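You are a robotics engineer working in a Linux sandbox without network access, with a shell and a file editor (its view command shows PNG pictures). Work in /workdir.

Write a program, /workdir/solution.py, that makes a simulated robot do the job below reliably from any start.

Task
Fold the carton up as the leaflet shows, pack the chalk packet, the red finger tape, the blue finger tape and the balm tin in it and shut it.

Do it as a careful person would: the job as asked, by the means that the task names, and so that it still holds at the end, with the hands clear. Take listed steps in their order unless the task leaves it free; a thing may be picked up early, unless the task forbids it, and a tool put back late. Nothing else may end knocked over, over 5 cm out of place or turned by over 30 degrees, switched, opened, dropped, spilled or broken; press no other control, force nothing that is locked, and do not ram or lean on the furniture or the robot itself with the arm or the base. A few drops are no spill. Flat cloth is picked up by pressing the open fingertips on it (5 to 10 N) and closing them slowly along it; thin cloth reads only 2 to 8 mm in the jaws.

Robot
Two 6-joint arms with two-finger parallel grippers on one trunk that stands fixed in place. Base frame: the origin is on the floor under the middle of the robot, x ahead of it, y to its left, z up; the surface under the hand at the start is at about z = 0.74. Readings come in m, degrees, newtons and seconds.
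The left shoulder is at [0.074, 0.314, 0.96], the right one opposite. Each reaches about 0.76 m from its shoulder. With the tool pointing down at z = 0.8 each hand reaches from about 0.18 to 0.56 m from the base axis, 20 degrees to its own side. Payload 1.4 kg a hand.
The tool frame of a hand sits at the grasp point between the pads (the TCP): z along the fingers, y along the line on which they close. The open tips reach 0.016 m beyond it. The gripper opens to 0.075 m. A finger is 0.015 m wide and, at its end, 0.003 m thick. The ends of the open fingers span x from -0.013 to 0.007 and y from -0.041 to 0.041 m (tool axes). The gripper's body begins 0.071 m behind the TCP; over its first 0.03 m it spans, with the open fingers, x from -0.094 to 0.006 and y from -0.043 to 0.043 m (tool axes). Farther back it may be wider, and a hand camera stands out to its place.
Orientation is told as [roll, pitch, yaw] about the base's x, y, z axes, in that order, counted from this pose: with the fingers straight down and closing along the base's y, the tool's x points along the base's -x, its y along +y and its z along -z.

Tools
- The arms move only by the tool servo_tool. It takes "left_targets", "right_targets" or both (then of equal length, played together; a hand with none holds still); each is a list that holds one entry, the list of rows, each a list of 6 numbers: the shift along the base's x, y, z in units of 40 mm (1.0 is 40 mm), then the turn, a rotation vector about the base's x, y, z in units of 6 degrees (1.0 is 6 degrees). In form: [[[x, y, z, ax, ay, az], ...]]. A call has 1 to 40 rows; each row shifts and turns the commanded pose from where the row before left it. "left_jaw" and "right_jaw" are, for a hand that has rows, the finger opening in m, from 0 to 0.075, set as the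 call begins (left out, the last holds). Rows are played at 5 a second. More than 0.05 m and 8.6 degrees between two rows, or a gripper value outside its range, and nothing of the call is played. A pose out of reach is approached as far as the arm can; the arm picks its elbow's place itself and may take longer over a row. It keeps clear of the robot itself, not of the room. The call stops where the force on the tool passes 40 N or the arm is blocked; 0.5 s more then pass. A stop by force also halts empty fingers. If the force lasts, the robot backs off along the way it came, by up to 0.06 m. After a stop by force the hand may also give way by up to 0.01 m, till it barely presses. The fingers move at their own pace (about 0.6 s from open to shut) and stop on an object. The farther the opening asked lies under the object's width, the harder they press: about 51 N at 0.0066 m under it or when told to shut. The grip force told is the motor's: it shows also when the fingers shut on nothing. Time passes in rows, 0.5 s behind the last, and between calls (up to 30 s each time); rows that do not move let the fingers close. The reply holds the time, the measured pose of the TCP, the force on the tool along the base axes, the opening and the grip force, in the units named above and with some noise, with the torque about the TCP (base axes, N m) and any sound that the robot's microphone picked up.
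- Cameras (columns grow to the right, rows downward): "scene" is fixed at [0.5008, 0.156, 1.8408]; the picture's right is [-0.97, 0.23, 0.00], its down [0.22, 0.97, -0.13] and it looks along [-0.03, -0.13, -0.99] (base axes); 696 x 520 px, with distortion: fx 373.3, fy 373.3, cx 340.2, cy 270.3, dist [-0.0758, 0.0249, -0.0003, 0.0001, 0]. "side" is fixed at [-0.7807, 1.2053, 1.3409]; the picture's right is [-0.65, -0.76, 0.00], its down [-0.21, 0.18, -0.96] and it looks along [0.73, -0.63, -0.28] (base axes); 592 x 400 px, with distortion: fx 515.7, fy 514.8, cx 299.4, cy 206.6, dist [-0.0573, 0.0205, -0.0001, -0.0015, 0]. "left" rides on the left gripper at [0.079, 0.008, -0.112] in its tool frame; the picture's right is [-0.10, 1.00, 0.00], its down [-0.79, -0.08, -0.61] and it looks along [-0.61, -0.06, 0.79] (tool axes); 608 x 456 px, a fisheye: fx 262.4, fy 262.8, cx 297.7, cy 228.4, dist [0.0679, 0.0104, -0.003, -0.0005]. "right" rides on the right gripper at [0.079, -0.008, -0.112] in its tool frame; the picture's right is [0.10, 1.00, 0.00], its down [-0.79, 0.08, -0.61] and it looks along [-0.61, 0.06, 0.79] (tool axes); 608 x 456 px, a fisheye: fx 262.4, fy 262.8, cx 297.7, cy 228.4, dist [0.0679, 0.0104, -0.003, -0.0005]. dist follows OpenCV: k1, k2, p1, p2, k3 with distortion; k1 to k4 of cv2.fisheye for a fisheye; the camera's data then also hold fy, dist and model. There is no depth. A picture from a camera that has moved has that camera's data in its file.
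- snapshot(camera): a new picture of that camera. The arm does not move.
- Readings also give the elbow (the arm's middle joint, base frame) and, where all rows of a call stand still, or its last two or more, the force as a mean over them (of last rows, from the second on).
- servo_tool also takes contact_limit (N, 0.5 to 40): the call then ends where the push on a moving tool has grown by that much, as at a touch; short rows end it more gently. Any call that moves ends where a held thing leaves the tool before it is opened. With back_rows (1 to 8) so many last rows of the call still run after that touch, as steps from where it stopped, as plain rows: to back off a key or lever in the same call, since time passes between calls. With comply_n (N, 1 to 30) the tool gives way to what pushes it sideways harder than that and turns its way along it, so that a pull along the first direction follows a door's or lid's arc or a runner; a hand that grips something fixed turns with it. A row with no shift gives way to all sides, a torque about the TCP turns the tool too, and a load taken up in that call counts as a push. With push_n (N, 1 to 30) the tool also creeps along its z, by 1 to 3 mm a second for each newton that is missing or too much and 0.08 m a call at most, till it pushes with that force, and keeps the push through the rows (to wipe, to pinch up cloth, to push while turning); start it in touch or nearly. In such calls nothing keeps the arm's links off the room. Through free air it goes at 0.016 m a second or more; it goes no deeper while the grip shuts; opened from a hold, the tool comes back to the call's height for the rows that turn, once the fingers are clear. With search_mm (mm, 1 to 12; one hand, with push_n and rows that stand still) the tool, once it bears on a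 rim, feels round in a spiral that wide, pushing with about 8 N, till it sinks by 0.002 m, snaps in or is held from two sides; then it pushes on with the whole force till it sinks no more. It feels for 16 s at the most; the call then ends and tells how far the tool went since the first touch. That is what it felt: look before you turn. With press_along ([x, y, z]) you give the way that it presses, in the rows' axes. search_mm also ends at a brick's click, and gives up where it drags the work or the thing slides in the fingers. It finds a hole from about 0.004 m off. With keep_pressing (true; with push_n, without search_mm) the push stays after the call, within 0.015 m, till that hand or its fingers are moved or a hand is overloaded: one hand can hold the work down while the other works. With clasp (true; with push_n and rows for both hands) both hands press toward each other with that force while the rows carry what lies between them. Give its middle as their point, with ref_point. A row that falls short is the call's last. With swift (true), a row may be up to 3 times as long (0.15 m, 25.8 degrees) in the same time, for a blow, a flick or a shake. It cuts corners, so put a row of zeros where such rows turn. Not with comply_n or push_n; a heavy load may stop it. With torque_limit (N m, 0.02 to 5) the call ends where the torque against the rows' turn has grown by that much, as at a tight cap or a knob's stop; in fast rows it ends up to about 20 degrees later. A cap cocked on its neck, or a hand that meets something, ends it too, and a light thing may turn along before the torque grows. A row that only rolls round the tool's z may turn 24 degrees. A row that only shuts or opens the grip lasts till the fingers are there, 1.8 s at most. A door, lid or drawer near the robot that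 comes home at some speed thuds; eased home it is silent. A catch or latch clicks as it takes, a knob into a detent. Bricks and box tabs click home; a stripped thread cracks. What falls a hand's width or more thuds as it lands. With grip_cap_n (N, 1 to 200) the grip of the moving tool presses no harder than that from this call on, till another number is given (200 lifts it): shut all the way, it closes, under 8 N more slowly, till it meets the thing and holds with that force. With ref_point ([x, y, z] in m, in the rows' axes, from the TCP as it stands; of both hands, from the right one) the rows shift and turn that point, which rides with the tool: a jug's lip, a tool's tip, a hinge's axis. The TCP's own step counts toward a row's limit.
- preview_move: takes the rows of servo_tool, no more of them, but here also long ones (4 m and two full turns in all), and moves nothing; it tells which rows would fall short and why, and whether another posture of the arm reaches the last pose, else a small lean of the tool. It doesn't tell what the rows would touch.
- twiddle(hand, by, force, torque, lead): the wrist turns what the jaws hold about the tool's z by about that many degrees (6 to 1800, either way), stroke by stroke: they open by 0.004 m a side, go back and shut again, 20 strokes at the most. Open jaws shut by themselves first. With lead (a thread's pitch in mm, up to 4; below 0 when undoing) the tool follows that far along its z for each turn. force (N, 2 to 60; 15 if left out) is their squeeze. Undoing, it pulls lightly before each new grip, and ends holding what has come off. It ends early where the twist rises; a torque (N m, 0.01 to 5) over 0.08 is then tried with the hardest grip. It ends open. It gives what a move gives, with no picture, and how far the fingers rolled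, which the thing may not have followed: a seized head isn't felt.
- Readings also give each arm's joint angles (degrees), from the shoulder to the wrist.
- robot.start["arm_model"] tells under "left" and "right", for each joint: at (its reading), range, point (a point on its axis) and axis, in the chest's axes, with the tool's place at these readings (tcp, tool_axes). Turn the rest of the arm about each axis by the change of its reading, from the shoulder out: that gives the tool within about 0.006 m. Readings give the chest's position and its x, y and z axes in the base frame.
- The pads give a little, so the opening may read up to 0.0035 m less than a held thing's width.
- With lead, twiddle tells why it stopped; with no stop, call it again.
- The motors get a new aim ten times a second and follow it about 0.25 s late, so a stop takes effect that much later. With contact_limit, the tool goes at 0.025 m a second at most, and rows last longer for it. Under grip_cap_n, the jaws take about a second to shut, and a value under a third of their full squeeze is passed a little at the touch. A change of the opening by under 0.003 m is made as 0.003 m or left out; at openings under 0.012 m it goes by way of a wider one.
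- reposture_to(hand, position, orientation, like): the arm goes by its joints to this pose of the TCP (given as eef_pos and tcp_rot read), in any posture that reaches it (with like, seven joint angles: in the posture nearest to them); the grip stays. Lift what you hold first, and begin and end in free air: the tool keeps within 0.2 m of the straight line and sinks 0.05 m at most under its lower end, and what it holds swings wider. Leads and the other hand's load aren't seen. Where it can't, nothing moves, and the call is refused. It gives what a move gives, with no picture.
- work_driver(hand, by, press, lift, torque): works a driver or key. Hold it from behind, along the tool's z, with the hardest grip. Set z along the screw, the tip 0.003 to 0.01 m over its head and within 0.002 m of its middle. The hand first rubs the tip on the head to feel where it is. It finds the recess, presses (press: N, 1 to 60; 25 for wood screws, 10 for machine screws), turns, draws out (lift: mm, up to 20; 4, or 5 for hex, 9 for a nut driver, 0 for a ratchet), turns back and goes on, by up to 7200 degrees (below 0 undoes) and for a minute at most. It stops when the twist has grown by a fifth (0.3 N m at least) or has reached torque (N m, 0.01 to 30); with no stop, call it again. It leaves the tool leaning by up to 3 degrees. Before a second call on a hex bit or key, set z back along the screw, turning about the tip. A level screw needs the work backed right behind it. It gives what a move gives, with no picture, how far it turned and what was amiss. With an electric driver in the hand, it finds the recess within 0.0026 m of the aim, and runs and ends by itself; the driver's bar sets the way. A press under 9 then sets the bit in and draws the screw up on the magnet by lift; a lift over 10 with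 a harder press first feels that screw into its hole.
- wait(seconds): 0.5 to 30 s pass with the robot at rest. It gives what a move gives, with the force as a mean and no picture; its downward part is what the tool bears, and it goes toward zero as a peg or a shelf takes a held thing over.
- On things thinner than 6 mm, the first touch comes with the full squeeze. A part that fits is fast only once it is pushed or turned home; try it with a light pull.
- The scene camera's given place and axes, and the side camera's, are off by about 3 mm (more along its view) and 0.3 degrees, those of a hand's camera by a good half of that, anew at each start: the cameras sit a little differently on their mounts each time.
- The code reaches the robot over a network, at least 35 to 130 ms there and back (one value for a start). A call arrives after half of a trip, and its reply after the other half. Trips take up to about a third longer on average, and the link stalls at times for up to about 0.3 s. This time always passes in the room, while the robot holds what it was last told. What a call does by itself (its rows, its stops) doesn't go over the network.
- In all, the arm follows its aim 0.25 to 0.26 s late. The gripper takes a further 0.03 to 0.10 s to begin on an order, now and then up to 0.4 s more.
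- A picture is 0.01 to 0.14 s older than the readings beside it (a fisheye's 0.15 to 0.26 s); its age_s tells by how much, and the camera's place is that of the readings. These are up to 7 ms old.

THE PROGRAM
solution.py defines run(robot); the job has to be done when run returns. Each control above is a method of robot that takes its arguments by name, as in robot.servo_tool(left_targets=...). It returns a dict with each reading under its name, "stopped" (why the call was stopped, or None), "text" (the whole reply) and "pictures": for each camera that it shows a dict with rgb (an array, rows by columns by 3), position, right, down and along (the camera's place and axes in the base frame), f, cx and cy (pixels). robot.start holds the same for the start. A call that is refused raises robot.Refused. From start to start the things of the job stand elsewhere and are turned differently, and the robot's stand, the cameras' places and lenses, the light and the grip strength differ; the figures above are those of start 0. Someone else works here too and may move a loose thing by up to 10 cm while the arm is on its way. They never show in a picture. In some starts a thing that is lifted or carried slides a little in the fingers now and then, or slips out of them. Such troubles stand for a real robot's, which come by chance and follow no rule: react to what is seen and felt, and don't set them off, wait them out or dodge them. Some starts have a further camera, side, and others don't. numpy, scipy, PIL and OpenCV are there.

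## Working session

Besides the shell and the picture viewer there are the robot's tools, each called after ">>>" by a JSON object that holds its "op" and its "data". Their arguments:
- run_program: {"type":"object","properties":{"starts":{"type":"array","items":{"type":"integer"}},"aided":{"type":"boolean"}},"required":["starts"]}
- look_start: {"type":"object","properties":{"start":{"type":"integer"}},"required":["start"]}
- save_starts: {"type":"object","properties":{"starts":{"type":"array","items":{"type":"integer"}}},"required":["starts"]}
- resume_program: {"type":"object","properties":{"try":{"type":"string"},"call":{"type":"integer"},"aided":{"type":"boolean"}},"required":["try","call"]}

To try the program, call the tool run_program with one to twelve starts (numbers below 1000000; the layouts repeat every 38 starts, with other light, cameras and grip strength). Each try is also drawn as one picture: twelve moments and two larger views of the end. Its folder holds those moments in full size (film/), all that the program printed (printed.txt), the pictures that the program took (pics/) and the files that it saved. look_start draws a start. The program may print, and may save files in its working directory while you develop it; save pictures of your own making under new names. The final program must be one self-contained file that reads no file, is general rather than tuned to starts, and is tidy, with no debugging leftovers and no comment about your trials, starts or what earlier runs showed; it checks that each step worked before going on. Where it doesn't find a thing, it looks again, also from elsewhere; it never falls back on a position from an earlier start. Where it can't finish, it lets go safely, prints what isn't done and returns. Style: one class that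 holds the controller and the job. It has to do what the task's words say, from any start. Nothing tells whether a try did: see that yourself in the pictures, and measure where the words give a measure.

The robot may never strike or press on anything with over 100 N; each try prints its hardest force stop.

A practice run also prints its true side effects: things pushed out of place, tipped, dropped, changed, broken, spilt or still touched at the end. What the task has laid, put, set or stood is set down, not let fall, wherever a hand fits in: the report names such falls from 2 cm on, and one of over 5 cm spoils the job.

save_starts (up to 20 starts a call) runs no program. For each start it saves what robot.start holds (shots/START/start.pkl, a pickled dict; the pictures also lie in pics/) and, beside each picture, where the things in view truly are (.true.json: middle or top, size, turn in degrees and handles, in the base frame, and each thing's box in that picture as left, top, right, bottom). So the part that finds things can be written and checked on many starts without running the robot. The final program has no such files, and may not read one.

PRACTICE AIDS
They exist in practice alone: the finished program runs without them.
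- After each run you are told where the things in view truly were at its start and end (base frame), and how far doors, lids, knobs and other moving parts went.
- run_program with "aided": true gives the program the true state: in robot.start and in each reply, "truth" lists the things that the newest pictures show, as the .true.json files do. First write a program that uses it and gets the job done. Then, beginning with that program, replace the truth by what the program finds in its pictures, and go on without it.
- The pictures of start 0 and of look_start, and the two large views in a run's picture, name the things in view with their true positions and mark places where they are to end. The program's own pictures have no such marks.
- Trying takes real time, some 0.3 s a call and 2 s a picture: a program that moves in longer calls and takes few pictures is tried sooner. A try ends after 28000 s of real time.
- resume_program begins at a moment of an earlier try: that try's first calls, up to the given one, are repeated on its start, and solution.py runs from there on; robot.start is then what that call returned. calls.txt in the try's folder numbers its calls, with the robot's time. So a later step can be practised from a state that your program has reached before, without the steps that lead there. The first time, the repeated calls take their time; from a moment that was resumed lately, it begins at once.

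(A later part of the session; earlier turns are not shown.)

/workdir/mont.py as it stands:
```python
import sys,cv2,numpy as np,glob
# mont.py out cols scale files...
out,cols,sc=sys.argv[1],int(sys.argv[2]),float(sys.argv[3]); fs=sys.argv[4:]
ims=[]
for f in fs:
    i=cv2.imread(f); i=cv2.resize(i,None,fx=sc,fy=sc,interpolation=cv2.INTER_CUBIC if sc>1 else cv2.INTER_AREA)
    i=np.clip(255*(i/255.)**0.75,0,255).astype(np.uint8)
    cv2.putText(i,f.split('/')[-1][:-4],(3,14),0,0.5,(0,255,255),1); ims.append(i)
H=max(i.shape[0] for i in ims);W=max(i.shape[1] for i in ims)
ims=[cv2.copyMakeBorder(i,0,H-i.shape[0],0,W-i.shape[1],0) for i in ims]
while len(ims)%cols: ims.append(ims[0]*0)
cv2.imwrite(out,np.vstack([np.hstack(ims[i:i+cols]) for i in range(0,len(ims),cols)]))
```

```bash
cd /workdir && cat src/a_head.py src/b_class.py src/c_arm.py
```

```text
"""Folds a flat mailer carton, packs four small things into it and shuts it."""
from collections import namedtuple
from types import SimpleNamespace

import cv2
import numpy as np
from scipy.ndimage import map_coordinates
from scipy.optimize import least_squares
from scipy.spatial.transform import Rotation

HANDS = ("left", "right")
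X, Y, UP = np.eye(3)
TABLE = 0.74
TIP = np.array([0, 0, 0.016])          # the fingertips, in the tool frame
JAW = 0.075                            # the widest opening
DOWN = np.diag([-1.0, 1.0, -1.0])      # the tool's axes at roll = pitch = yaw = 0

# The arms: which of the told joints move, and how these give way.
JOINTS = [0, 1, 3, 4, 5, 6]
STIFFNESS = np.array([80.0, 80, 80, 10, 10, 10])               # N m / rad
FRICTION = np.radians([0.4, 1.35, 1.2, 1.05, 0.8, 0.58])       # lag behind the command
FLEX = np.radians([0.12, 0.08, 0.15, 0.55, 0.55, 0.55])        # unread bend per N m
GRIPPER_CORNERS = np.array([[-0.044, 0.075, -0.09], [-0.044, -0.075, -0.09], [0.1, 0, -0.12]])
CHEST_FRONT = 0.16
LINK_MASS = np.array([1.3, 1.0, 0.45, 0.4, 0.7])
# Likely size of an arm's errors: joint zeros, sag, base shift and tilt, link lengths, tool.
ARM_ERROR = np.r_[np.radians([2] * 6), np.radians([0.1, 0.2, 0.5, 0.5]), [0.004] * 3,
                  np.radians([0.4] * 2), [0.006] * 2, [0.002] * 3]

# A point of a path: the tool's `spot` is `at` a place, the tool has the axes `turn`
# and pushes there with `force`.
Way = namedtuple("Way", "at turn force spot", defaults=(np.zeros(3), TIP))


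class Fault(Exception):
    """A step did not go as planned."""


def sin(degrees):
    return np.sin(np.radians(degrees))


def cos(degrees):
    return np.cos(np.radians(degrees))


def unit(vector):
    return np.asarray(vector, float) / np.linalg.norm(vector)


def spin(vector):
    """The rotation matrix of a rotation vector."""
    return Rotation.from_rotvec(vector).as_matrix()


def about(axis, degrees):
    return spin(unit(axis) * np.radians(degrees))


def between(a, b):
    """The rotation vector that turns the axes a into the axes b."""
    return Rotation.from_matrix(b @ a.T).as_rotvec()


def square(matrix):
    """The nearest rotation matrix."""
    u, _, v = np.linalg.svd(matrix)
    return u @ v


def tool_axes(fingers, camera_side):
    """Tool axes from the way the fingers point and the side that the camera is on."""
    z = unit(fingers)
    x = unit(camera_side - z * (z @ camera_side))
    return np.stack([x, np.cross(z, x), z], 1)


class CartonPacker:
    """The controller and the job."""

    def __init__(self, robot):
        self.robot, self.now = robot, robot.start
        self.arms = {hand: self.make_arm(hand) for hand in HANDS}
        self.lost = set()       # hands whose commanded pose the robot has changed by itself
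        for hand in HANDS:
            self.take_over(hand)

    # ------------------------------------------------------------------ the arms

    def make_arm(self, hand):
        start = self.robot.start
        model = start["arm_model"][hand]
        origin, chest = np.array(start["chest position"]), np.array(start["chest axes"]).T
        return SimpleNamespace(
            zero=np.radians(model["at"])[JOINTS], limits=np.radians(model["range"])[JOINTS],
            points=np.array(model["point"])[JOINTS] @ chest.T + origin,
            axes=np.array([unit(chest @ model["axis"][j]) for j in JOINTS]),
            tcp=chest @ model["tcp"] + origin, turn=square(chest @ np.array(model["tool_axes"]).T),
            error=np.zeros(len(ARM_ERROR)), jaw=JAW)

    def chain(self, hand, q):
        """By the told model: TCP, tool axes, Jacobian, and the joints' places and axes."""
        arm = self.arms[hand]
        turn, shift, points, axes = np.eye(3), np.zeros(3), [], []
        for point, axis, step in zip(arm.points, arm.axes, spin(arm.axes * (q - arm.zero)[:, None])):
            points.append(turn @ point + shift)
            axes.append(turn @ axis)
            shift = shift + turn @ (point - step @ point)
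            turn = turn @ step
        tcp, points, axes = turn @ arm.tcp + shift, np.array(points), np.array(axes)
        return tcp, turn @ arm.turn, np.vstack([np.cross(axes, tcp - points).T, axes.T]), points, axes

    def true_pose(self, hand, q, error=None):
        """Where the tool truly is when the joints read q."""
        e = self.arms[hand].error if error is None else error
        tcp, turn, _, points, axes = self.chain(hand, q)
        centres = np.vstack([(points[1:4] + points[2:5]) / 2, points[4], tcp + turn @ [-0.044, 0, -0.1]])
        mass = np.cumsum(LINK_MASS[::-1])[::-1]
        moment = np.cumsum((centres * LINK_MASS[:, None])[::-1], 0)[::-1] - mass[:, None] * points[1:]
        weight = (axes[1:] * np.cross(moment, -9.81 * UP)).sum(1)[:4] - [9, 5, 0.5, 0]
        tcp, turn, _, points, _ = self.chain(hand, q + e[:6] + np.r_[0, e[6:10] * weight, 0])
        tcp = tcp + e[15:17] @ (points[2:4] - points[1:3]) + turn @ e[17:20]
        tilt = spin(np.r_[e[13:15], 0])
        return points[0] + tilt @ (tcp - points[0]) + e[10:13], tilt @ turn

    def solve(self, hand, tcp, turn, q):
        """The joint readings near q that truly give this pose, or None if it is out of reach."""
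        limits = self.arms[hand].limits
        for _ in range(50):
            here, axes = self.true_pose(hand, q)
            miss = np.r_[tcp - here, 0.2 * between(axes, turn)]
            if np.linalg.norm(miss) < 2e-4:
                return q
            jacobian = self.chain(hand, q)[2] * np.repeat([1, 0.2], 3)[:, None]
            step = np.linalg.solve(jacobian.T @ jacobian + 1e-5 * np.eye(6), jacobian.T @ miss)
            q = np.clip(q + step * min(1, 0.4 / np.abs(step).max()), limits[:, 0] + 0.05, limits[:, 1] - 0.05)
        return None

    def posture(self, hand, way):
        """The usual, elbow-up joint angles for a point of a path, or None."""
        foot = self.arms[hand].points[0]
        heading = np.arctan2(way.at[1] - foot[1], way.at[0] - foot[0])
        first = self.arms[hand].axes[0, 2] * heading
        return self.solve(hand, way.at - way.turn @ way.spot, way.turn,
                          np.r_[first, np.radians([30, 100, 30, 90, 0])])

    def comfortable(self, hand, ways):
        """Whether the arm can follow the ways clear of its limits and of the robot's chest."""
        limits, q = self.arms[hand].limits, self.posture(hand, ways[0])
        for way in ways:
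            q = None if q is None else self.solve(hand, way.at - way.turn @ way.spot, way.turn, q)
            if q is None or q[2] < np.radians(45):
                return False
            command = q + way.force @ self.lever(hand, q, way.spot) * (1 / STIFFNESS + FLEX)
            tcp, turn = self.chain(hand, command)[:2]
            if (np.minimum(command - limits[:, 0], limits[:, 1] - command).min() < np.radians(4)
                    or (tcp + GRIPPER_CORNERS @ turn.T)[:, 0].min() < CHEST_FRONT):
                return False
        return True

    def choose(self, hand, plans):
        """The first of the plans (each a list of ways) that suits the arm."""
        for ways in plans:
            if self.comfortable(hand, ways):
                return ways
        raise Fault(f"the {hand} hand cannot reach the work")

    def joints(self, hand):
        """The joint readings, sharpened by the finer reading of the tool's pose."""
        q = np.radians(self.now[hand + "_joint angles"])[JOINTS]
        tcp, turn, jacobian, _, _ = self.chain(hand, q)
        read = Rotation.from_euler("xyz", self.now[hand + "_tcp_rot"], degrees=True).as_matrix() @ DOWN
        miss = np.r_[self.now[hand + "_eef_pos"] - tcp, between(turn, read)]
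        return q + np.clip(0.5 * np.linalg.lstsq(jacobian, miss, rcond=1e-2)[0], -0.002, 0.002)

    def load(self, hand):
        """The joint torques that go into pushing on something."""
        arm = self.arms[hand]
        return STIFFNESS * (arm.command - self.joints(hand) - FRICTION * arm.heading)

    def pose(self, hand):
        return self.true_pose(hand, self.joints(hand) - FLEX * self.load(hand))

    def place_of(self, hand, spot=TIP):
        tcp, turn = self.pose(hand)
        return tcp + turn @ spot

    def lever(self, hand, q, spot):
        """The Jacobian of a spot of the tool."""
        _, turn, jacobian, _, _ = self.chain(hand, q)
        return jacobian[:3] + np.cross(jacobian[3:].T, turn @ spot).T

    def push(self, hand, spot=TIP):
        """The force with which the spot pushes, told mostly by the joints with least friction."""
        weight = 1 / (FRICTION * STIFFNESS)
        lever = self.lever(hand, self.joints(hand), spot)
        return np.linalg.lstsq(lever.T * weight[:, None], self.load(hand) * weight, rcond=None)[0]

    def aim(self, hand, spot=TIP):
        """The last point of the hand's path."""
        tcp, turn = self.true_pose(hand, self.arms[hand].goal)
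        return Way(tcp + turn @ spot, turn, self.arms[hand].force, spot)

    def width(self, hand):
        return self.now[hand + "_width"]

    def call(self, control, **arguments):
        reply = getattr(self.robot, control)(**arguments)
        if "left_eef_pos" in reply:
            self.now = reply
        return reply

    def take_over(self, hand):
        """Plan on from where the arm reads, as the robot does after a stop."""
        arm = self.arms[hand]
        arm.goal = arm.command = self.joints(hand)
        arm.heading, arm.force, arm.spot = np.zeros(6), np.zeros(3), TIP

    def line(self, hand, ways, step, degrees):
        """Rows (joints, force, spot) along straight lines through the ways."""
        q, last, rows = self.arms[hand].goal, self.aim(hand, ways[0].spot), []
        for way in ways:
            turn = between(last.turn, way.turn)
            count = int(np.ceil(max(np.linalg.norm(way.at - last.at) / step, 1e-3,
                                    np.degrees(np.linalg.norm(turn)) / degrees,
                                    np.linalg.norm(way.force - last.force) / 3)))
            for part in np.arange(1, count + 1) / count:
                at, force, spot = (last[k] + part * (way[k] - last[k]) for k in (0, 2, 3))
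                axes = spin(turn * part) @ last.turn
                q = self.solve(hand, at - axes @ spot, axes, q)
                if q is None:
                    raise Fault(f"the {hand} hand cannot reach {at.round(3)}")
                rows.append(np.r_[q, force, spot])
            last = way
        return rows

    def move(self, paths, step=0.02, degrees=5, jaws=None, cap=None):
        """Move one hand or both along their ways, by at most `step` and `degrees` a row."""
        self.play({hand: self.line(hand, [ways] if isinstance(ways, Way) else ways, step, degrees)
                   for hand, ways in paths.items()}, jaws, cap)

    def grip(self, hand, opening, cap=None, rows=5):
        arm = self.arms[hand]
        self.play({hand: [np.r_[arm.goal, arm.force, arm.spot]] * rows}, {hand: opening}, cap, ease=False)

    def play(self, plans, jaws=None, cap=None, ease=True):
        """Play planned rows; the command leads them by what friction and the push will take."""
        targets, ends = {}, {}
        longest = max(len(plan) for plan in plans.values())
        ramp = np.arange(longest + 3 if ease and longest > 1 else longest)
        pace = np.minimum(1, np.minimum((ramp + 1) / 2.5, (len(ramp) - ramp) / 4)) if ease else ramp * 0 + 1
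        for hand, plan in plans.items():
            arm = self.arms[hand]
            plan = np.array([np.r_[arm.goal, arm.force, arm.spot]] + list(plan))
            along = np.cumsum(pace) / pace.sum() * (len(plan) - 1)
            plan = np.stack([np.interp(along, np.arange(len(plan)), column) for column in plan.T], 1)
            goal, heading = arm.goal, arm.heading
            tcp, turn = self.chain(hand, arm.command)[:2]
            targets[hand] = []
            for q, force, spot in zip(plan[:, :6], plan[:, 6:9], plan[:, 9:]):
                heading, goal = np.clip(heading + (q - goal) / np.radians(0.15), -1, 1), q
                command = q + FRICTION * heading + force @ self.lever(hand, q, spot) * (1 / STIFFNESS + FLEX)
                command = np.clip(command, arm.limits[:, 0] + 0.02, arm.limits[:, 1] - 0.02)
                to, axes = self.chain(hand, command)[:2]
                targets[hand].append(np.r_[(to - tcp) / 0.04, np.degrees(between(turn, axes)) / 6])
                tcp, turn = to, axes
            ends[hand] = dict(goal=goal, heading=heading, command=command, force=force, spot=spot)
        rows = np.array(list(targets.values()))
        size = np.maximum(np.linalg.norm(rows[..., :3], axis=2) / 1.2, np.linalg.norm(rows[..., 3:], axis=2) / 1.4)
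        split = size.max(0).astype(int) + 1
        rows = np.repeat(rows / split[:, None], split, axis=1)
        for first in range(0, rows.shape[1], 40):
            order = {hand + "_targets": [part[first:first + 40].tolist()] for hand, part in zip(plans, rows)}
            if np.abs(rows).max() > 1e-6 and "would fall" in self.call("preview_move", **order)["text"]:
                self.lost |= set(plans) if first else set()
                raise Fault("a move would fall short")
            for hand, opening in (jaws or {}).items():
                order[hand + "_jaw"] = self.arms[hand].jaw = float(np.clip(opening, 0, JAW))
            if cap:
                order["grip_cap_n"] = cap
            if self.call("servo_tool", **order)["stopped"]:
                self.lost |= set(HANDS)
                raise Fault(self.now["stopped"])
        for hand, end in ends.items():
            vars(self.arms[hand]).update(end)
```

```bash
cd /workdir && cat x_prim.py devtail.py build.py last.sh; tail -30 e1.py
```

```text
def sgn(h): return 1 if h=='left' else -1
def lift(c,h,z=.09,turn=None):
    w=c.aim(h); c.move({h:[Way(w.at,w.turn),Way(np.r_[w.at[:2],TABLE+z],w.turn)]})
def park(c,h):
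    lift(c,h,.13); c.move({h:Way(np.array([.33,.33*sgn(h),.88]),DOWN)})
def hold(c,h,P,R,F=22):
    q=c.quiet; c.quiet=True
    c.move({h:Way(P+.09*UP,R)},jaws={h:0},cap=200); c.move({h:Way(P+.009*UP,R)},step=.012); c.quiet=q; c.move({h:Way(P+.003*UP,R,-F*UP)},step=.004)
def drag(c,x,y,yaw,F=12):
    c.peek(); pts={'left':np.array([0,-.06,.003]),'right':np.array([0,.22,.003])}; D=about(UP,yaw); O=np.array([x,y,TABLE])
    a={h:c.at(*pts[h]) for h in HANDS}; b={h:O+D@pts[h] for h in HANDS}; R=DOWN
    c.quiet=True
    c.move({h:Way(a[h]+.06*UP,R) for h in HANDS},jaws={h:0 for h in HANDS},cap=200); c.move({h:Way(a[h]+.006*UP,R) for h in HANDS},step=.012); c.quiet=False
    c.move({h:Way(a[h],R,-F*UP) for h in HANDS},step=.004)
    off={h:(c.place_of(h)-a[h])*[1,1,0] for h in HANDS}
    f={h:unit(b[h]-a[h])*F*.45-F*UP for h in HANDS}
    c.move({h:[Way(a[h],R,f[h]),Way(b[h],R,f[h])] for h in HANDS},step=.008)
    for i in range(1):
        miss={h:(b[h]+off[h]-c.place_of(h))*[1,1,0] for h in HANDS}
        if max(np.linalg.norm(m) for m in miss.values())<.003: break
        f={h:f[h]+miss[h]*200 for h in HANDS}; c.move({h:Way(b[h],R,f[h]) for h in HANDS})
    p={h:np.r_[c.place_of(h)[:2],TABLE+.003] for h in HANDS}
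    c.move({h:[Way(p[h],R,-F*UP),Way(p[h],R),Way(p[h]+.1*UP,R)] for h in HANDS}); c.peek()
def pinch(c,h,H,u,r,cam,a0,top,P=25,N=9,F=3,deg=2):
    e=np.cross(UP,u); e*=np.sign(e@cam)
    T=lambda rho:tool_axes(u*sin(rho)-UP*cos(rho),e)
    sg=np.sign(T(0)[:,1]@u); B=lambda w:np.array([0,-sg*(w/2+.001),.016])
    d=JAW-r*cos(a0)-.005; b=H-u*d+.003*UP; r0=-2.2
    c.quiet=True
    c.move({h:Way(b+.05*UP,T(r0),spot=B(JAW))},jaws={h:JAW},cap=200)
    c.move({h:Way(b+.006*UP,T(r0),spot=B(JAW))},step=.012)
    mid=B(JAW)*[1,.3,1]
    c.move({h:Way(b+T(r0)@(mid-B(JAW)),T(r0),-P*UP,mid)},step=.004)
    c.grip(h,.066,cap=200,rows=3); w1=c.width(h); c.grip(h,.045,cap=N,rows=2); w=c.width(h)
    d=w-r*cos(a0); hh=r*sin(a0); b=c.place_of(h,B(w)); b[2]=TABLE+.003; out=f'pinch a0={a0:.0f} N={N} F={F} P={P} w0={w1*1e3:.1f},{w*1e3:.1f}'
    last=r0
    for rho in np.arange(12,top+1,11):
        c.move({h:Way(b,T(rho),-P*UP-u*F,B(c.width(h)-.002))},degrees=deg,jaws={h:0.035}); last=rho
        out+=f' | {rho} w{c.width(h)*1e3:.1f} g{c.now[h+"_gripper_force"]}'
        if c.width(h)<r-.003: break
    w=c.width(h)
    c.move({h:Way(b,T(last),-5*UP,spot=B(w))},jaws={h:JAW},cap=200)
    c.move({h:[Way(b+.004*UP,T(last),spot=B(JAW)),Way(b+.05*UP,T(last/2),spot=B(JAW))]}); c.quiet=False; c.log(out); c.peek(h)
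def arc(c,h,H,u,r,cam,a0,end,lean=15,tilt=7,k=.22,N=5,g=None):
    w=JAW; e=np.cross(UP,u); e=e*np.sign(e@cam)
    R=about(np.cross(UP,e),lean)@tool_axes(-u*sin(tilt)-UP*cos(tilt),e)
    T=np.array([.002,np.sign(R[:,1]@u)*w/2,.016])
    rad=lambda a:u*cos(a)+UP*sin(a); tan=lambda a:-u*sin(a)+UP*cos(a)
    def P(a):
        m=min(.010,r*sin(a)-.002); return H+.0015*UP+(rad(a)*r-m*UP-u*m*sin(tilt) if a<86-tilt else rad(a)*(r-m)-tan(a)*.0015)
    c.quiet=True
    c.move({h:Way(P(a0)+u*.012+.06*UP,R,spot=T)},jaws={h:w},cap=200); c.move({h:Way(P(a0)+u*.012,R,spot=T)},step=.012); c.quiet=False
    L=[Way(P(a0),R,-rad(a0)*N,T)]
    for a in np.linspace(a0+4,end,int((end-a0)/4)):
        n=N*np.clip((75-a)/40,0,1); L.append(Way(P(a),R,-rad(a)*n+tan(a)*k*min(1,(a-a0)/15)/(r-(.01 if a>80 else 0))*(.85 if a>50 else 1),T))
    c.move({h:L},step=.01); c.peek(h)
    c.move({h:[Way(H+rad(a)*(r-.008)-tan(a)*.003,R,spot=T) for a in np.arange(end,85,-12)]+[Way(H+u*.012+UP*.08,R,spot=T)]},step=.015); c.peek(h)
HR=about(X,30)@DOWN; HL=about(X,-30)@DOWN
def place(c): drag(c,.405,.085,180)
def pinches(c):
    c.move({'right':Way(np.array([.33,-.25,.88]),DOWN)})
    for s,n in((-1,'left side'),(1,'right side')):
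        for i in range(4):
            a=c.ang.get(n,0)
            if a>18: break
            lift(c,'left',.06)
            pinch(c,'left',c.at(s*.0965,-.02),s*c.frame[:,0],.0492,Y,a,34)
def arcs(c):
    lift(c,'left',.1); c.move({'left':Way(c.at(0,-.1,.11),c.aim('left').turn)})
    hold(c,'right',c.at(0,.065),HR); c.peek('left')
    for s,n in((-1,'left side'),(1,'right side')):
        arc(c,'left',c.at(s*.0965,-.025),s*c.frame[:,0],.0492,Y,c.ang[n],145)
def ear(c,h,sx,sy,sigma,a0=0):
    ex,ey=c.frame[:,0],c.frame[:,1]
    ds=sx*ex*cos(sigma)+UP*sin(sigma); n=-sx*ex*sin(sigma)+UP*cos(sigma); o=sy*ey
    H=c.at(sx*.0965,sy*.078,.0015)+ds*.028; r=.041
    A=np.r_[a0,np.linspace(a0,100,9),115,130,145,160,172]; W=np.r_[[.055]*10,.050,.044,.036,.026,.008]
    def plan(ahead,lean,tilt):
        L=[]
        for i,(a,w) in enumerate(zip(A,W)):
            e=o*cos(a)+n*sin(a); t=-o*sin(a)+n*cos(a); y=np.interp(a,[0,40,105],[min(ahead,30),ahead,0]); cam=o*cos(y)-sx*ex*sin(y)
            R=tool_axes(-UP*cos(lean)-cam*sin(lean)+X*sin(tilt),cam)
            L.append(Way(H+e*r-t*(.006 if i else .016),R,t*np.interp(a,[a0,a0+10,70,100,130],[1,2.5,2.2,1.5,0])*(i>0),np.array([0,np.sign(R[:,1]@n)*(w/2+.002),.016])))
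        c.var=(ahead,lean,tilt)
        return [L[0]._replace(at=L[0].at+.035*UP)]+L+[L[-1]._replace(at=L[-1].at+.04*UP)]
    L=c.choose(h,(plan(a,l,t) for a in(45,32,22,12) for l,t in((20,0),(28,0),(28,10),(35,10)))); c.log('ear',c.var)
    c.quiet=True
    c.move({h:L[0]},jaws={h:W[0]},cap=200); c.move({h:L[1]},step=.012); c.quiet=False
    c.move({h:L[2:11]},step=.012); c.peek(h)
    c.move({h:L[11:13]},step=.008,jaws={h:W[11]}); c.move({h:L[13:15]},step=.008,jaws={h:W[13]}); c.peek(h)
    c.move({h:L[15]},step=.008,jaws={h:.007}); c.grip(h,.007,rows=3); c.peek(h)
    c.quiet=True
    c.grip(h,.03,rows=2); c.move({h:L[16]},step=.012); c.peek(h); c.quiet=False
def back_ears(c):
    lift(c,'right',.09); c.move({'right':Way(c.at(0,.16,.09),tool_axes(-UP,-Y))})
    hold(c,'left',c.at(0,-.05),HL,15); c.peek('right')
    ear(c,'right',1,1,c.ang['right side']); ear(c,'right',-1,1,c.ang['left side'])
def front_ears(c):
    lift(c,'left',.09); c.move({'left':Way(c.at(0,-.16,.09),tool_axes(-UP,Y))})
    hold(c,'right',c.at(0,.04),HR,20); c.peek('left')
    ear(c,'left',1,-1,c.ang['right side']); ear(c,'left',-1,-1,c.ang['left side'])
def front_pinch(c):
    c.move({'left':Way(c.at(0,-.15,.08),DOWN)}); c.peek('left')
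    pinch(c,'left',c.at(0,-.134),-c.frame[:,1],.050,-X,0,34)
import pickle, os, glob, traceback
np.set_printoptions(precision=3,suppress=True,linewidth=200)
class Dev(CartonPacker):
    def __init__(s,robot,res=None):
        s.f=open('log.txt','w'); s.k=0; s.truth=robot.start.get('truth') or []; s.quiet=False; s.ang={}
        if res:
            d=glob.glob(f'/workdir/runs/{res[0]:03d}_*')[0]; s.__dict__.update(pickle.load(open(f'{d}/st_{res[1]}.pkl','rb'))); s.robot=robot
        else: super().__init__(robot)
    def log(s,*a): print(s.k,*a,file=s.f,flush=True)
    def mark(s,name):
        s.log('#### stage',name); pickle.dump({k:v for k,v in vars(s).items() if k not in('robot','f')},open(f'st_{name}.pkl','wb'))
    def call(s,control,**a):
        s.k+=1; r=super().call(control,**a)
        if control=='preview_move' and 'would fall' in r['text']: s.log('!! SHORT',r['text'][:400])
        if control=='servo_tool':
            for l in r['text'].split('\n'):
                if any(w in l for w in('sound','heard','click','thud')): s.log('   SOUND',l[-150:])
        if control=='snapshot':
            c=a['camera']; cv2.imwrite(f'p{s.k:04d}{c[:2]}.png',r['pictures'][c]['rgb'][...,::-1]); s.truth=r.get('truth') or []
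            pickle.dump(dict(c=c,pic=r['pictures'][c],truth=s.truth,pose={h:s.pose(h) for h in HANDS},q={h:s.joints(h)-FLEX*s.load(h) for h in HANDS},now={k:v for k,v in r.items() if k not in('pictures','truth','text')}),open(f'p{s.k:04d}{c[:2]}.pkl','wb'))
            s.ang.update({t['name'][7:]:t['now'] for t in s.truth if 'now' in t})
            s.log('   ',c,' '.join(f"{''.join(w[0] for w in t['name'].split()[1:])}={t['now']:.0f}" for t in s.truth if 'now' in t and abs(t['now'])>.5),*[(t['centre'],t['yaw'],t['tilt']) for t in s.truth if t['name']=='carton'])
        return r
    def play(s,plans,*a,**k):
        super().play(plans,*a,**k)
        if s.quiet: return
        for h in plans:
            t=s.arms[h].spot; w=s.aim(h,t); p=s.place_of(h,t)
            s.log(h[0],(p*1e3).round(),'err',((p-w.at)*1e3).round(1),'dr',np.degrees(between(w.turn,s.pose(h)[1])).round(),'F',s.push(h,t).round(),'w',round(s.width(h)*1e3,1),'g',s.now[h+'_gripper_force'])
    def peek(s,c='scene'):
        s.call('snapshot',camera=c)
        for t in s.truth:
            if t['name']=='carton': s.origin=np.r_[t['centre'][:2],TABLE]; s.frame=about(UP,t['yaw'])
    def at(s,x,y,z=0): return s.origin+s.frame@[x,y,z]
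def stages(robot,L,res=None,seed=23):
    c=Dev(robot,res); on=not res
    if not res and seed is not None:
        for h in HANDS: c.arms[h].error=np.load(f'/workdir/z{seed}{h}.npy')
    try:
        for f in L:
            on=on or f.__name__==res[1]
            if on: c.mark(f.__name__); f(c)
        c.mark('end')
    except Exception as x: c.log('EXC',[(f.name,f.lineno) for f in traceback.extract_tb(x.__traceback__)],repr(x)); c.call('snapshot',camera='scene')
# python3 build.py [experiment file]  -> solution.py (with dev tail when an experiment is given)
import sys,glob
s=''.join(open(f).read() for f in sorted(glob.glob('/workdir/src/*.py')))
open('/workdir/core.py','w').write(s)
if len(sys.argv)>1: s+='\n\n'+open('/workdir/devtail.py').read()+'\n'+open(sys.argv[1]).read()
open('/workdir/solution.py','w').write(s)
compile(s,'solution.py','exec')
#!/bin/bash
cd /workdir; D=$(ls -d runs/*|tail -1); echo $D; tail -n ${3:-80} $D/log.txt; F=$(ls $D/p[0-9]*.png 2>/dev/null| tail -n ${1:-12}); [ -n "$F" ] && python3 mont.py m1.png ${4:-4} ${2:-.6} $F
    A=np.r_[a0,np.linspace(a0,100,9),115,130,145,160,172]; W=np.r_[[.055]*10,.050,.044,.036,.026,.008]
    def plan(ahead,lean,tilt):
        L=[]
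        for i,(a,w) in enumerate(zip(A,W)):
            e=o*cos(a)+n*sin(a); t=-o*sin(a)+n*cos(a); y=np.interp(a,[0,40,105],[min(ahead,30),ahead,0]); cam=o*cos(y)-sx*ex*sin(y)
            R=tool_axes(-UP*cos(lean)-cam*sin(lean)+X*sin(tilt),cam)
            L.append(Way(H+e*r-t*(.006 if i else .016),R,t*np.interp(a,[a0,a0+10,70,100,130],[1,2.5,2.2,1.5,0])*(i>0),np.array([0,np.sign(R[:,1]@n)*(w/2+.002),.016])))
        c.var=(ahead,lean,tilt)
        return [L[0]._replace(at=L[0].at+.035*UP)]+L+[L[-1]._replace(at=L[-1].at+.04*UP)]
    L=c.choose(h,(plan(a,l,t) for a in(45,32,22,12) for l,t in((20,0),(28,0),(28,10),(35,10)))); c.log('ear',c.var)
    c.quiet=True
    c.move({h:L[0]},jaws={h:W[0]},cap=200); c.move({h:L[1]},step=.012); c.quiet=False
    c.move({h:L[2:11]},step=.012); c.peek(h)
    c.move({h:L[11:13]},step=.008,jaws={h:W[11]}); c.move({h:L[13:15]},step=.008,jaws={h:W[13]}); c.peek(h)
    c.move({h:L[15]},step=.008,jaws={h:.007}); c.grip(h,.007,rows=3); c.peek(h)
    c.quiet=True
    c.grip(h,.03,rows=2); c.move({h:L[16]},step=.012); c.peek(h); c.quiet=False
def back_ears(c):
    lift(c,'right',.09); c.move({'right':Way(c.at(0,.16,.09),tool_axes(-UP,-Y))})
    hold(c,'left',c.at(0,-.05),HL,15); c.peek('right')
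    ear(c,'right',1,1,c.ang['right side']); ear(c,'right',-1,1,c.ang['left side'])
def front_ears(c):
    lift(c,'left',.09); c.move({'left':Way(c.at(0,-.16,.09),tool_axes(-UP,Y))})
    hold(c,'right',c.at(0,.04),HR,20); c.peek('left')
    ear(c,'left',1,-1,c.ang['right side']); ear(c,'left',-1,-1,c.ang['left side'])
def front_pinch(c):
    c.move({'left':Way(c.at(0,-.15,.08),DOWN)}); c.peek('left')
    pinch(c,'left',c.at(0,-.134),-c.frame[:,1],.050,-X,0,34)
def end(c): pass
def run(robot): stages(robot,[end,back_ears,front_ears,front_pinch],res=(27,'end'))
```

```bash
cd /workdir && cat fit0.py cam.py off.py tab.py; sed -n 1,200p ctl.py; ls runs; ls runs/030*; ls shots/23 shots/23/pics
```

```text
from cam import *
from scipy.spatial.transform import Rotation as Rot
from scipy.ndimage import map_coordinates
HALF=np.array([(0,-.184),(.034,-.184),(.038,-.1865),(.068,-.1865),(.072,-.184),(.091,-.184),(.094,-.1374),(.095,-.1310),(.0985,-.1310),(.0985,-.1375),(.1325,-.1375),(.143,-.1165),(.1457,-.078),(.1457,.078),(.143,.118),(.1325,.1345),(.0985,.1345),(.093,.136),(.107,.144),(.121,.160),(.1327,.181),(.1327,.261),(.093,.276),(.092,.2835),(.087,.285),(.076,.325),(0,.325)])
def outline(H=HALF): return np.vstack([H,(H*[-1,1])[-2:0:-1]])
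def samples(O,step=0.004):
    P=[];N=[];I=[]
    for i,(a,b) in enumerate(zip(O,np.roll(O,-1,0))):
        L=np.linalg.norm(b-a); n=int(L/step)
        if n<2: continue
        t=(np.arange(n)+.5)/n; P.append(a+t[:,None]*(b-a)); N+= [[(b-a)[1]/L,-(b-a)[0]/L]]*n; I+=[i]*n
    return np.vstack(P),np.array(N),np.array(I)
def feat(rgb,s=0.8):
    f=cv2.GaussianBlur(rgb.astype(np.float32),(0,0),s)+4
    return (f[...,0]-f[...,1])/(f[...,0]+f[...,1])
def place(P,pose,z=0.743):
    a=pose[2]; return np.stack([pose[0]+P[...,0]*np.cos(a)-P[...,1]*np.sin(a),pose[1]+P[...,0]*np.sin(a)+P[...,1]*np.cos(a),P[...,0]*0+z],-1)
def coarse(c,pose,rng=0.05,ang=8):
    res=0.003; F=feat(c.rgb); v=F[(c.rgb.sum(2)>120)]; c.mid=(np.percentile(v,8)+np.percentile(v,92))/2; F=F-c.mid; xs=np.arange(-0.16-rng,0.16+rng,res); ys=np.arange(-0.2-rng,0.34+rng,res); X,Y=np.meshgrid(xs,ys)
    n=int(rng/res); T=np.zeros((X.shape[0]-2*n,X.shape[1]-2*n),np.uint8)
    cv2.fillPoly(T,[((outline()-[xs[n],ys[n]])/res).round().astype(np.int32)],1); T=np.where(T>0,1,-1*cv2.dilate(T,np.ones((9,9))).astype(float)).astype(np.float32)
    best=None
    for a in np.arange(-ang,ang+.1,1.):
        p=np.array(pose)+[0,0,np.radians(a)]; I=np.clip(c.sample(place(np.stack([X,Y],-1),p),F),-.04,.04)
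        S=cv2.matchTemplate(I,T,cv2.TM_CCORR); _,m,_,l=cv2.minMaxLoc(S)
        if best is None or m>best[0]: best=(m,np.r_[place((np.array(l)-n)*res,p)[:2],p[2]])
    return best[1]
def edges(c,F,P,N,rng,valid=None):
    u=c.proj(P); n=c.proj(P+N*1e-3)-u; T=np.cross([0,0,1],N); t=c.proj(P+T*1e-3)-u; t/=np.linalg.norm(t,axis=1,keepdims=True)
    m=np.stack([t[:,1],-t[:,0]],1); m*=np.sign((m*n).sum(1))[:,None]
    s=np.arange(-rng-3,rng+3.01,.5); U=u[:,None]+s[None,:,None]*m[:,None]
    V=np.mean([map_coordinates(F,[(U+k*t[:,None])[...,1],(U+k*t[:,None])[...,0]],order=1,cval=np.nan) for k in(-1,0,1)],0)
    g=np.nan_to_num(V[:,4:-8]-V[:,8:-4]); ins=V[:,:-12]; out=V[:,12:]
    g=g*(ins>c.mid+0.02)*(out<c.mid-0.02); k=g.argmax(1); ii=np.arange(len(k)); kk=np.clip(k,1,g.shape[1]-2)
    g0=np.nan_to_num(V[:,4:-8]-V[:,8:-4]); a,b,cc=g0[ii,kk-1],g0[ii,kk],g0[ii,kk+1]; off=np.clip(.5*(a-cc)/(a-2*b+cc-1e-9),-1,1)
    d=s[6:-6][kk]+off*.5; ok=(g[ii,k]>0.03)&(k==kk)
    return u+d[:,None]*m,m,ok
def fitcam(c,pose,O=None):
    # moves camera c so that the blank at pose fits
    q=coarse(c,pose); a=pose[2]-q[2]; Rr=Rot.from_rotvec([0,0,a]).as_matrix()
    c.p=Rr@(c.p-[q[0],q[1],0])+[pose[0],pose[1],0]; c.R=Rr@c.R
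    P2,N2,I=samples(outline() if O is None else O); P=place(P2,pose,0.7425); N=place(N2,[0,0,pose[2]],0); F=feat(c.rgb)
    for rng in(16,12,8,5,3,3):
        e,m,ok=edges(c,F,P,N,rng)
        for it in range(4):
            r=((c.proj(P)-e)*m).sum(1); J=[]; p0,R0=c.p,c.R
            for k in range(6):
                d=np.zeros(6); d[k]=1e-5; c.p=p0+d[:3]; c.R=Rot.from_rotvec(d[3:]).as_matrix()@R0
                J.append((((c.proj(P)-e)*m).sum(1)-r)/1e-5)
            J=np.array(J).T; w=ok/(1+(r/(rng/5))**2); H=J.T@(J*w[:,None]); d=-np.linalg.solve(H+np.diag([1e4]*3+[1e2]*3),J.T@(w*r))
            c.p=p0+d[:3]; c.R=Rot.from_rotvec(d[3:]).as_matrix()@R0
    return dict(n=ok.sum(),rms=np.sqrt((w*r*r).sum()/w.sum()),e=e,ok=ok,r=r,I=I,P=P,H=H,m=m,N=N)
def draw(c,res):
    im=cv2.resize(c.rgb[...,::-1],None,fx=2,fy=2)
    for u in c.proj(res['P']): cv2.circle(im,tuple(((u+.25)*2).round().astype(int)),1,(0,255,255),-1)
    for u in res['e'][res['ok']]: cv2.circle(im,tuple(((u+.25)*2).round().astype(int)),1,(0,0,255),-1)
    return im
if __name__=='__main__':
    np.set_printoptions(precision=2,suppress=True)
    pose=[0.348,0.058,np.radians(-174)]; o=[]
    for n in ['004_left','011_left','019_right','002_scene']:
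        c=load('runs/003_start23/pics/'+n); p0,R0=c.p,c.R; r=fitcam(c,pose)
        print(n,r['n'],r['rms'],(c.p-p0)*1e3,np.degrees(Rot.from_matrix(c.R@R0.T).as_rotvec())); o.append(draw(c,r))
    cv2.imwrite('m1.png',np.vstack([o[0][:600],o[2][:700]]))
import numpy as np, cv2, json
class Cam:
    def __init__(s,d,rgb=None):
        s.p=np.array(d['position'],float); M=np.array([d['right'],d['down'],d['along']],float).T
        u,_,v=np.linalg.svd(M); s.R=u@v
        s.f=np.array([d['f'],d.get('fy',d['f'])]); s.c=np.array([d['cx'],d['cy']]); s.k=np.array(d.get('dist',[0]*5),float); s.fish=d.get('model')=='fisheye'
        s.rgb=d['rgb'] if rgb is None else rgb
    def proj(s,P):
        q=(np.asarray(P,float)-s.p)@s.R; k=s.k
        if s.fish:
            r=np.hypot(q[...,0],q[...,1])+1e-12; t=np.arctan2(r,q[...,2]); t2=t*t
            xy=q[...,:2]*(t*(1+t2*(k[0]+t2*(k[1]+t2*(k[2]+t2*k[3]))))/r)[...,None]
        else:
            x,y=q[...,0]/q[...,2],q[...,1]/q[...,2]; r2=x*x+y*y; g=1+r2*(k[0]+r2*(k[1]+r2*k[4]))
            xy=np.stack([x*g+2*k[2]*x*y+k[3]*(r2+2*x*x),y*g+k[2]*(r2+2*y*y)+2*k[3]*x*y],-1)
        return xy*s.f+s.c
    def ray(s,uv):
        uv=np.asarray(uv,float); K=np.array([[s.f[0],0,s.c[0]],[0,s.f[1],s.c[1]],[0,0,1]])
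        if s.fish:
            xy=(uv-s.c)/s.f; r=np.linalg.norm(xy,axis=-1)+1e-12; t=r.copy(); k=s.k
            for _ in range(15): t2=t*t; t=r/(1+t2*(k[0]+t2*(k[1]+t2*(k[2]+t2*k[3]))))
            d=np.concatenate([xy*(np.sin(t)/r)[...,None],np.cos(t)[...,None]],-1)
        else:
            xy=cv2.undistortPoints(uv.reshape(-1,1,2),K,s.k).reshape(uv.shape); d=np.concatenate([xy,np.ones(xy.shape[:-1]+(1,))],-1); d/=np.linalg.norm(d,axis=-1,keepdims=True)
        return d@s.R.T
    def hit(s,uv,z):
        d=s.ray(uv); return s.p+d*((z-s.p[2])/d[...,2])[...,None]
    def sample(s,P,img=None):
        uv=s.proj(P).astype(np.float32); return cv2.remap(s.rgb if img is None else img,uv[...,0],uv[...,1],cv2.INTER_CUBIC)
def load(path):
    return Cam(json.load(open(path+'.json')),cv2.imread(path+'.png')[...,::-1].copy())
import pickle,sys
sys.path.insert(0,'/workdir')
from core import *
np.set_printoptions(precision=3,suppress=True,linewidth=200)
def mk(n=23):
    class R: start=pickle.load(open(f'/workdir/shots/{n}/start.pkl','rb'))
    return CartonPacker(R)
def feas(c,h,ways):
    q=c.posture(h,ways[0]); m=99; el=0; px=9
    for w in ways:
        if q is None: return None
        q=c.solve(h,w.at-w.turn@w.spot,w.turn,q)
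        if q is None: return None
        L=c.arms[h].limits; m=min(m,np.degrees(np.minimum(q-L[:,0],L[:,1]-q))[[0,1,3,4,5]].min()); el=max(el,np.degrees(q[2]))
        p,R=c.chain(h,q)[:2]; px=min(px,*[(p+R@v)[0] for v in([-.044,.075,-.09],[-.044,-.075,-.09],[.1,0,-.12])])
    return round(m),round(el),round(px,2)
def feas(c,h,ways):
    q=c.posture(h,ways[0]); m=99; el=999; px=9
    for w in ways:
        if q is None: return None
        q=c.solve(h,w.at-w.turn@w.spot,w.turn,q)
        if q is None: return None
        L=c.arms[h].limits; m=min(m,np.degrees(np.minimum(q-L[:,0],L[:,1]-q))[[0,1,3,4,5]].min()); el=min(el,np.degrees(q[2]))
        p,R=c.chain(h,q)[:2]; px=min(px,*[(p+R@v)[0] for v in([-.044,.075,-.09],[-.044,-.075,-.09],[.1,0,-.12])])
    return f'{m:.0f},{el:.0f},{px:.2f}'
from cam import *
import pickle,glob
res=0.002; xs=np.arange(0.08,1.0,res); ys=np.arange(-0.8,0.8,res); Y,X=np.meshgrid(ys,xs)
out=[]
for s in range(38):
    c=load(f'shots/{s}/pics/000_scene'); i=c.sample(np.stack([X,Y,X*0+.74],-1)).astype(np.float32)+3
    i=cv2.GaussianBlur(i,(0,0),1); g=(2*i[...,1]-i[...,0]-i[...,2])/i.sum(2)
    T=json.load(open(f'shots/{s}/pics/000_scene.true.json')); T=T if isinstance(T,list) else T['things']
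    car=[t for t in T if t['name']=='carton'][0]
    ref=np.percentile(g[(X>.35)&(X<.6)&(abs(Y)<.45)],70); m=(abs(g-ref)<.03)
    prof=m[:,(abs(ys)>.25)&(abs(ys)<.45)].mean(1); e=xs[np.argmax(prof>.35)]
    items=[(t['name'][:3],t['centre'][:2]) for t in T if t['name'].split()[0] in('chalk','finger','balm')]
    lf=[t for f in glob.glob(f'shots/{s}/pics/*.true.json') for t in (lambda T:T if isinstance(T,list) else T['things'])(json.load(open(f))) if t['name']=='leaflet']
    print(s,'edge %.2f'%e,'carton %.2f %.2f %4.0f'%(*car['centre'][:2],car['yaw']%360),' '.join(f'{n}({p[0]:.2f},{p[1]:.2f})' for n,p in items),(lf[0]['centre'],lf[0]['yaw']) if lf else '', len(glob.glob(f'shots/{s}/pics/*side.png')))
from kin import *
import sys
FR=np.radians([.4,1.35,1.2,1.05,.8,.58])
def grav(P,A,p,R):
    C=np.array([(P[1]+P[2])/2,(P[2]+P[3])/2,(P[3]+P[4])/2,P[4],p+R@[-.044,0,-.1]]); m=np.array([1.3,1,.45,.4,.7])
    M=np.cumsum(m[::-1])[::-1]; S=np.cumsum((C*m[:,None])[::-1],0)[::-1]
    return np.r_[0,np.einsum('ij,ij->i',A[1:],np.cross(S-M[:,None]*P[1:],[0,0,-9.81]))]
KP=np.array([80,80,80,10,10,10.])
FLEX=np.radians([.12,.08,.15,.55,.55,.55])
SIG=np.r_[np.radians([2]*6),np.radians([.1,.2,.5,.5]),[.004]*3,np.radians([.4]*2),[.006]*2,[.002]*3]
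class TArm(Arm):
    z=np.zeros(len(SIG))
    def true(s,q,z=None):
        z=s.z if z is None else z
        p,R,J,P,A=s.fk(q,True); g=grav(P,A,p,R)-[0,9,5,.5,0,0]
        p,R,J,P,A=s.fk(q+z[:6]+np.r_[0,z[6:10],0]*g,True); T=rv(np.r_[z[13:15],0])
        p=p+z[15]*(P[2]-P[1])+z[16]*(P[3]-P[2])+R@z[17:20]
        return P[0]+T@(p-P[0])+z[10:13],T@R
    def calib(s,S):
        from scipy.optimize import least_squares
        def res(u):
            r=[]
            for x in S:
                a,A=s.fk(x['q']); b,B=s.true(x['q'],u*SIG); r.append(np.r_[(x['pt']-x['pr']-(b-a))*1e3,np.degrees(logR(x['Rt']@x['Rr'].T@A@B.T))*4])
            return np.r_[np.ravel(r),u]
        s.z=least_squares(res,s.z*0,loss='soft_l1').x*SIG
    def tik(s,p,R,q):
        q=q.copy()
        for i in range(40):
            a,B=s.true(q); J=s.fk(q,True)[2]; e=np.r_[p-a,0.2*logR(R@B.T)]; J[3:]*=.2
            if np.linalg.norm(e)<1e-4: break
            d=np.linalg.solve(J.T@J+1e-5*np.eye(6),J.T@e); d*=min(1,.4/np.abs(d).max()); q=np.clip(q+d,s.lim[:,0]+.06,s.lim[:,1]-.06)
        return q,np.linalg.norm(e)
class Ctl:
    def __init__(s,robot,seed,state=None):
        s.r=robot; s.o=robot.start; s.f=open('log.txt','w'); s.arm={}; D=pickle.load(open(f'/workdir/cal{seed}.pkl','rb')); s.k=0; s.hist=[]
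        for h in('left','right'):
            a=s.arm[h]=TArm(D['start'],h)
            try: a.z=np.load(f'/workdir/z{seed}{h}.npy')
            except Exception: a.calib([x for x in D['out'] if x['h']==h and x['rms']<.42 and x['n']>130]); np.save(f'/workdir/z{seed}{h}.npy',a.z)
        s.qc={h:s.q(h) for h in s.arm}; s.qd={h:s.q(h) for h in s.arm}; s.sg={h:np.zeros(6) for h in s.arm}; s.ft={h:np.zeros(6) for h in s.arm}
        if state:
            s.qc,s.qd,s.sg,s.ft=pickle.load(open(f'/workdir/runs/{state[0]}/states.pkl','rb'))[state[1]]; s.k=state[1]
        s.states={}; s.pics=[]
    def log(s,*a): print(*a,file=s.f,flush=True)
    def q(s,h):
        return s.arm[h].ik(np.array(s.o[h+'_eef_pos']),rpy2R(s.o[h+'_tcp_rot']),qof(s.o,h),3)[0]*.5+.5*qof(s.o,h)
    def load(s,h):
        return KP*(s.qc[h]-s.q(h)-FR*s.sg[h])
    def pose(s,h): return s.arm[h].true(s.q(h)-FLEX*s.load(h))
    def force(s,h,t):
        p,R,J,_,_=s.arm[h].fk(s.q(h),True); Jt=J[:3]+np.cross(J[3:].T,R@t).T; W=1/(FR*KP)
        return np.linalg.lstsq(Jt.T*W[:,None],s.load(h)*W,rcond=None)[0]
    def aim(s,h): return s.arm[h].true(s.qd[h])
    def tip(s,h,t=(0,0,.016)): p,R=s.pose(h); return p+R@t
    def count(s):
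        s.k+=1; s.states[s.k]=pickle.loads(pickle.dumps((s.qc,s.qd,s.sg,s.ft))); pickle.dump(s.states,open('states.pkl','wb'))
    def path(s,h,wps,v,w,t):
        a=s.arm[h]; q=s.qd[h]; p,R=a.true(q); p=p+R@t; Q=[]
        f0=s.ft[h][:3]
        for P,B,*F in wps:
            F=np.array(F[0],float) if F else np.zeros(3)
            P=p if P is None else np.array(P,float); B=R if B is None else B; d=P-p; r=logR(B@R.T)
            n=max(1,int(np.ceil(max(np.linalg.norm(d)/v,np.degrees(np.linalg.norm(r))/w,np.linalg.norm(F-f0)/3))))
            for i in range(1,n+1):
                Ri=rv(r*i/n)@R; q,e=a.tik(p+d*i/n-Ri@t,Ri,q); Q.append(np.r_[q,f0+(F-f0)*i/n,t])
                if e>2e-3: s.log('!! IK',h,round(e,4),np.degrees(q).round(0)); raise RuntimeError('ik')
            p,R,f0=P,B,F
        return Q
    def jpath(s,h,P,B,t=(0,0,.016),seed=None):
        a=s.arm[h]; q0=s.qd[h]; P=np.array(P,float)
        if seed is None: seed=np.radians([0,30,100,30,90,0]); seed[0]=q0[0]
        q,e=a.tik(P-B@t,B,seed)
        if e>2e-3: s.log('!! IK',h,round(e,4),np.degrees(q).round(0))
        n=int(np.ceil(np.abs(q-q0).max()/np.radians(4)))+1
        return [np.r_[q0+(q-q0)*i/n,0,0,0,t] for i in range(1,n+1)]
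    def play(s,Q,lj=None,rj=None,tag='',t=(0,0,.016),ff=1,ease=True,brace=0,**kw):
        rows={}
        if ease:
            for h,L in Q.items():
                L=np.array([np.r_[s.qd[h],s.ft[h]]]+list(L)); n=len(L)-1
                if n>1:
                    m=n+3; sp=np.minimum(1,np.minimum((np.arange(m)+1)/2.5,(m-np.arange(m))/4.)); u=np.cumsum(sp)/sp.sum()*n
                    Q[h]=np.stack([np.interp(u,np.arange(n+1),L[:,j]) for j in range(12)],1)
        shown=list(Q)
        if brace:
            h=shown[0]; g='left' if h=='right' else 'right'; Q[g]=[np.r_[s.qd[g],-brace*x[6:8],s.ft[g][2:]] for x in Q[h]]
        for h,L in Q.items():
            a=s.arm[h]; rows[h]=[]; p,R=a.fk(s.qc[h])
            for x in L:
                q=x[:6]; s.ft[h]=x[6:].copy(); _,B,J,_,_=a.fk(q,True); tau=(J[:3]+np.cross(J[3:].T,B@x[9:]).T).T@x[6:9]
                s.sg[h]=np.clip(s.sg[h]+(q-s.qd[h])/np.radians(.15),-1,1); s.qd[h]=q; s.qc[h]=np.clip(q+ff*FR*s.sg[h]+tau*(1/KP+FLEX),a.lim[:,0]+.02,a.lim[:,1]-.02)
                P,B=a.fk(s.qc[h]); d=P-p; r=np.degrees(logR(B@R.T)); n=int(max(np.linalg.norm(d)/.048,np.linalg.norm(r)/8.4))+1
                rows[h]+=[list(map(float,np.r_[d/.04,r/6]/n))]*n; p,R=P,B
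        N=max(len(r) for r in rows.values())
        for i in range(0,N,40):
            a=dict(kw)
            for h,r in rows.items(): a[h+'_targets']=[(r+[[0.]*6]*N)[i:min(N,i+40)]]
            pv=s.r.preview_move(**{k:v for k,v in a.items() if 'targets' in k})['text']; s.count()
            if 'would fall' in pv: s.log('!! SHORT',tag,pv[:300]); raise RuntimeError('short')
            if lj is not None: a['left_jaw']=lj
            if rj is not None: a['right_jaw']=rj
            s.o=s.r.servo_tool(**a); s.count()
        for h in shown:
            p,R=s.pose(h); P,B=s.aim(h); s.hist.append((h,s.qd[h],s.qc[h],s.q(h),s.sg[h]))
            s.log(s.k,tag,h[0],'tip',((p+R@t)*1e3).round(1),'err',((p+R@t-P-B@t)*1e3).round(1),'dr',np.degrees(logR(R@B.T)).round(0),'F',s.force(h,t).round(1),'w',round(s.o[h+'_width']*1e3,1),s.o['stopped'] or '',*[f'{k}:{v}' for k,v in s.o.items() if 'sound' in k or 'short' in k or 'hear' in k])
    def go(s,left=None,right=None,v=.02,w=5,t=(0,0,.016),**kw):
        s.play({h:s.path(h,x if isinstance(x,list) else [x],v,w,np.array(t)) for h,x in(('left',left),('right',right)) if x is not None},t=np.array(t),**kw)
    def jgo(s,left=None,right=None,t=(0,0,.016),**kw):
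        s.play({h:s.jpath(h,*x,t=np.array(t)) for h,x in(('left',left),('right',right)) if x is not None},t=np.array(t),**kw)
    def snap(s,c):
        o=s.r.snapshot(camera=c); s.count(); s.truth=o.get('truth') or []; pic=o['pictures'][c]
        cv2.imwrite(f'p{s.k:03d}{c[:2]}.png',pic['rgb'][...,::-1])
        s.pics.append(dict(k=s.k,c=c,pic=pic,pose={h:s.pose(h) for h in s.arm},read={h:(np.array(s.o[h+'_eef_pos']),rpy2R(s.o[h+'_tcp_rot'])) for h in s.arm},truth=s.truth,w={h:s.o[h+'_width'] for h in s.arm}))
        s.state(s.truth,c); return pic
    def state(s,T,c=''):
        s.log(s.k,'  ',c,' '.join(f"{''.join(w[0] for w in t['name'].split()[1:])}={t['now']:.1f}" for t in T if 'now' in t and abs(t['now'])>.25),*[(t['centre'],t['yaw'],t['tilt']) for t in T if t['name']=='carton'])
    def wait(s,t): s.o=s.r.wait(seconds=t); s.count()
    def ang(s,n): return ([t['now'] for t in s.truth if t['name']=='carton '+n]+[np.nan])[0]
    def done(s): pickle.dump(s.pics,open('pics.pkl','wb')); pickle.dump(s.hist,open('hist.pkl','wb'))
def tool(z,x):
    z=np.array(z,float); z/=np.linalg.norm(z); x=np.array(x,float); x=x-z*(x@z); x/=np.linalg.norm(x); return np.stack([x,np.cross(z,x),z],1)

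class Frame:
    def __init__(s,x,y,yaw): s.o=np.array([x,y,.74]); s.R=Rz(yaw)
    def __call__(s,x,y,z): return s.o+s.R@[x,y,z]
    def v(s,x,y,z): return s.R@[x,y,z]
    def inv(s,p): return s.R.T@(p-s.o)
def sd(d): return np.sin(np.radians(d))
def cd(d): return np.cos(np.radians(d))
003_start23
004_start23
004_start24
005_start23
006_start23
007_start23
008_start23
009_start23
010_start23
011_start23
012_start23
013_start23
014_start23
015_start23
016_start23
017_start23
018_start23
019_start23
020_start23
021_start23
022_start23
023_start23
024_start23
025_start23
026_start23
027_start23
028_start23
029_start23
030_start23
calls.txt
film
film.png
log.txt
p0118ri.pkl
p0118ri.png
p0125ri.pkl
p0125ri.png
p0130ri.pkl
p0130ri.png
p0134ri.pkl
p0134ri.png
p0138ri.pkl
p0138ri.png
p0145ri.pkl
p0145ri.png
p0150ri.pkl
p0150ri.png
p0154ri.pkl
p0154ri.png
p0158ri.pkl
p0158ri.png
p0169le.pkl
p0169le.png
p0173sc.pkl
p0173sc.png
pics
printed.txt
solution.py
st_back_ears.pkl
st_end.pkl
st_front_ears.pkl
shots/23:
pics
start.pkl

shots/23/pics:
000_left.json
000_left.png
000_left.true.json
000_right.json
000_right.png
000_right.true.json
000_scene.json
000_scene.png
000_scene.true.json
000_side.json
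000_side.png
000_side.true.json
```

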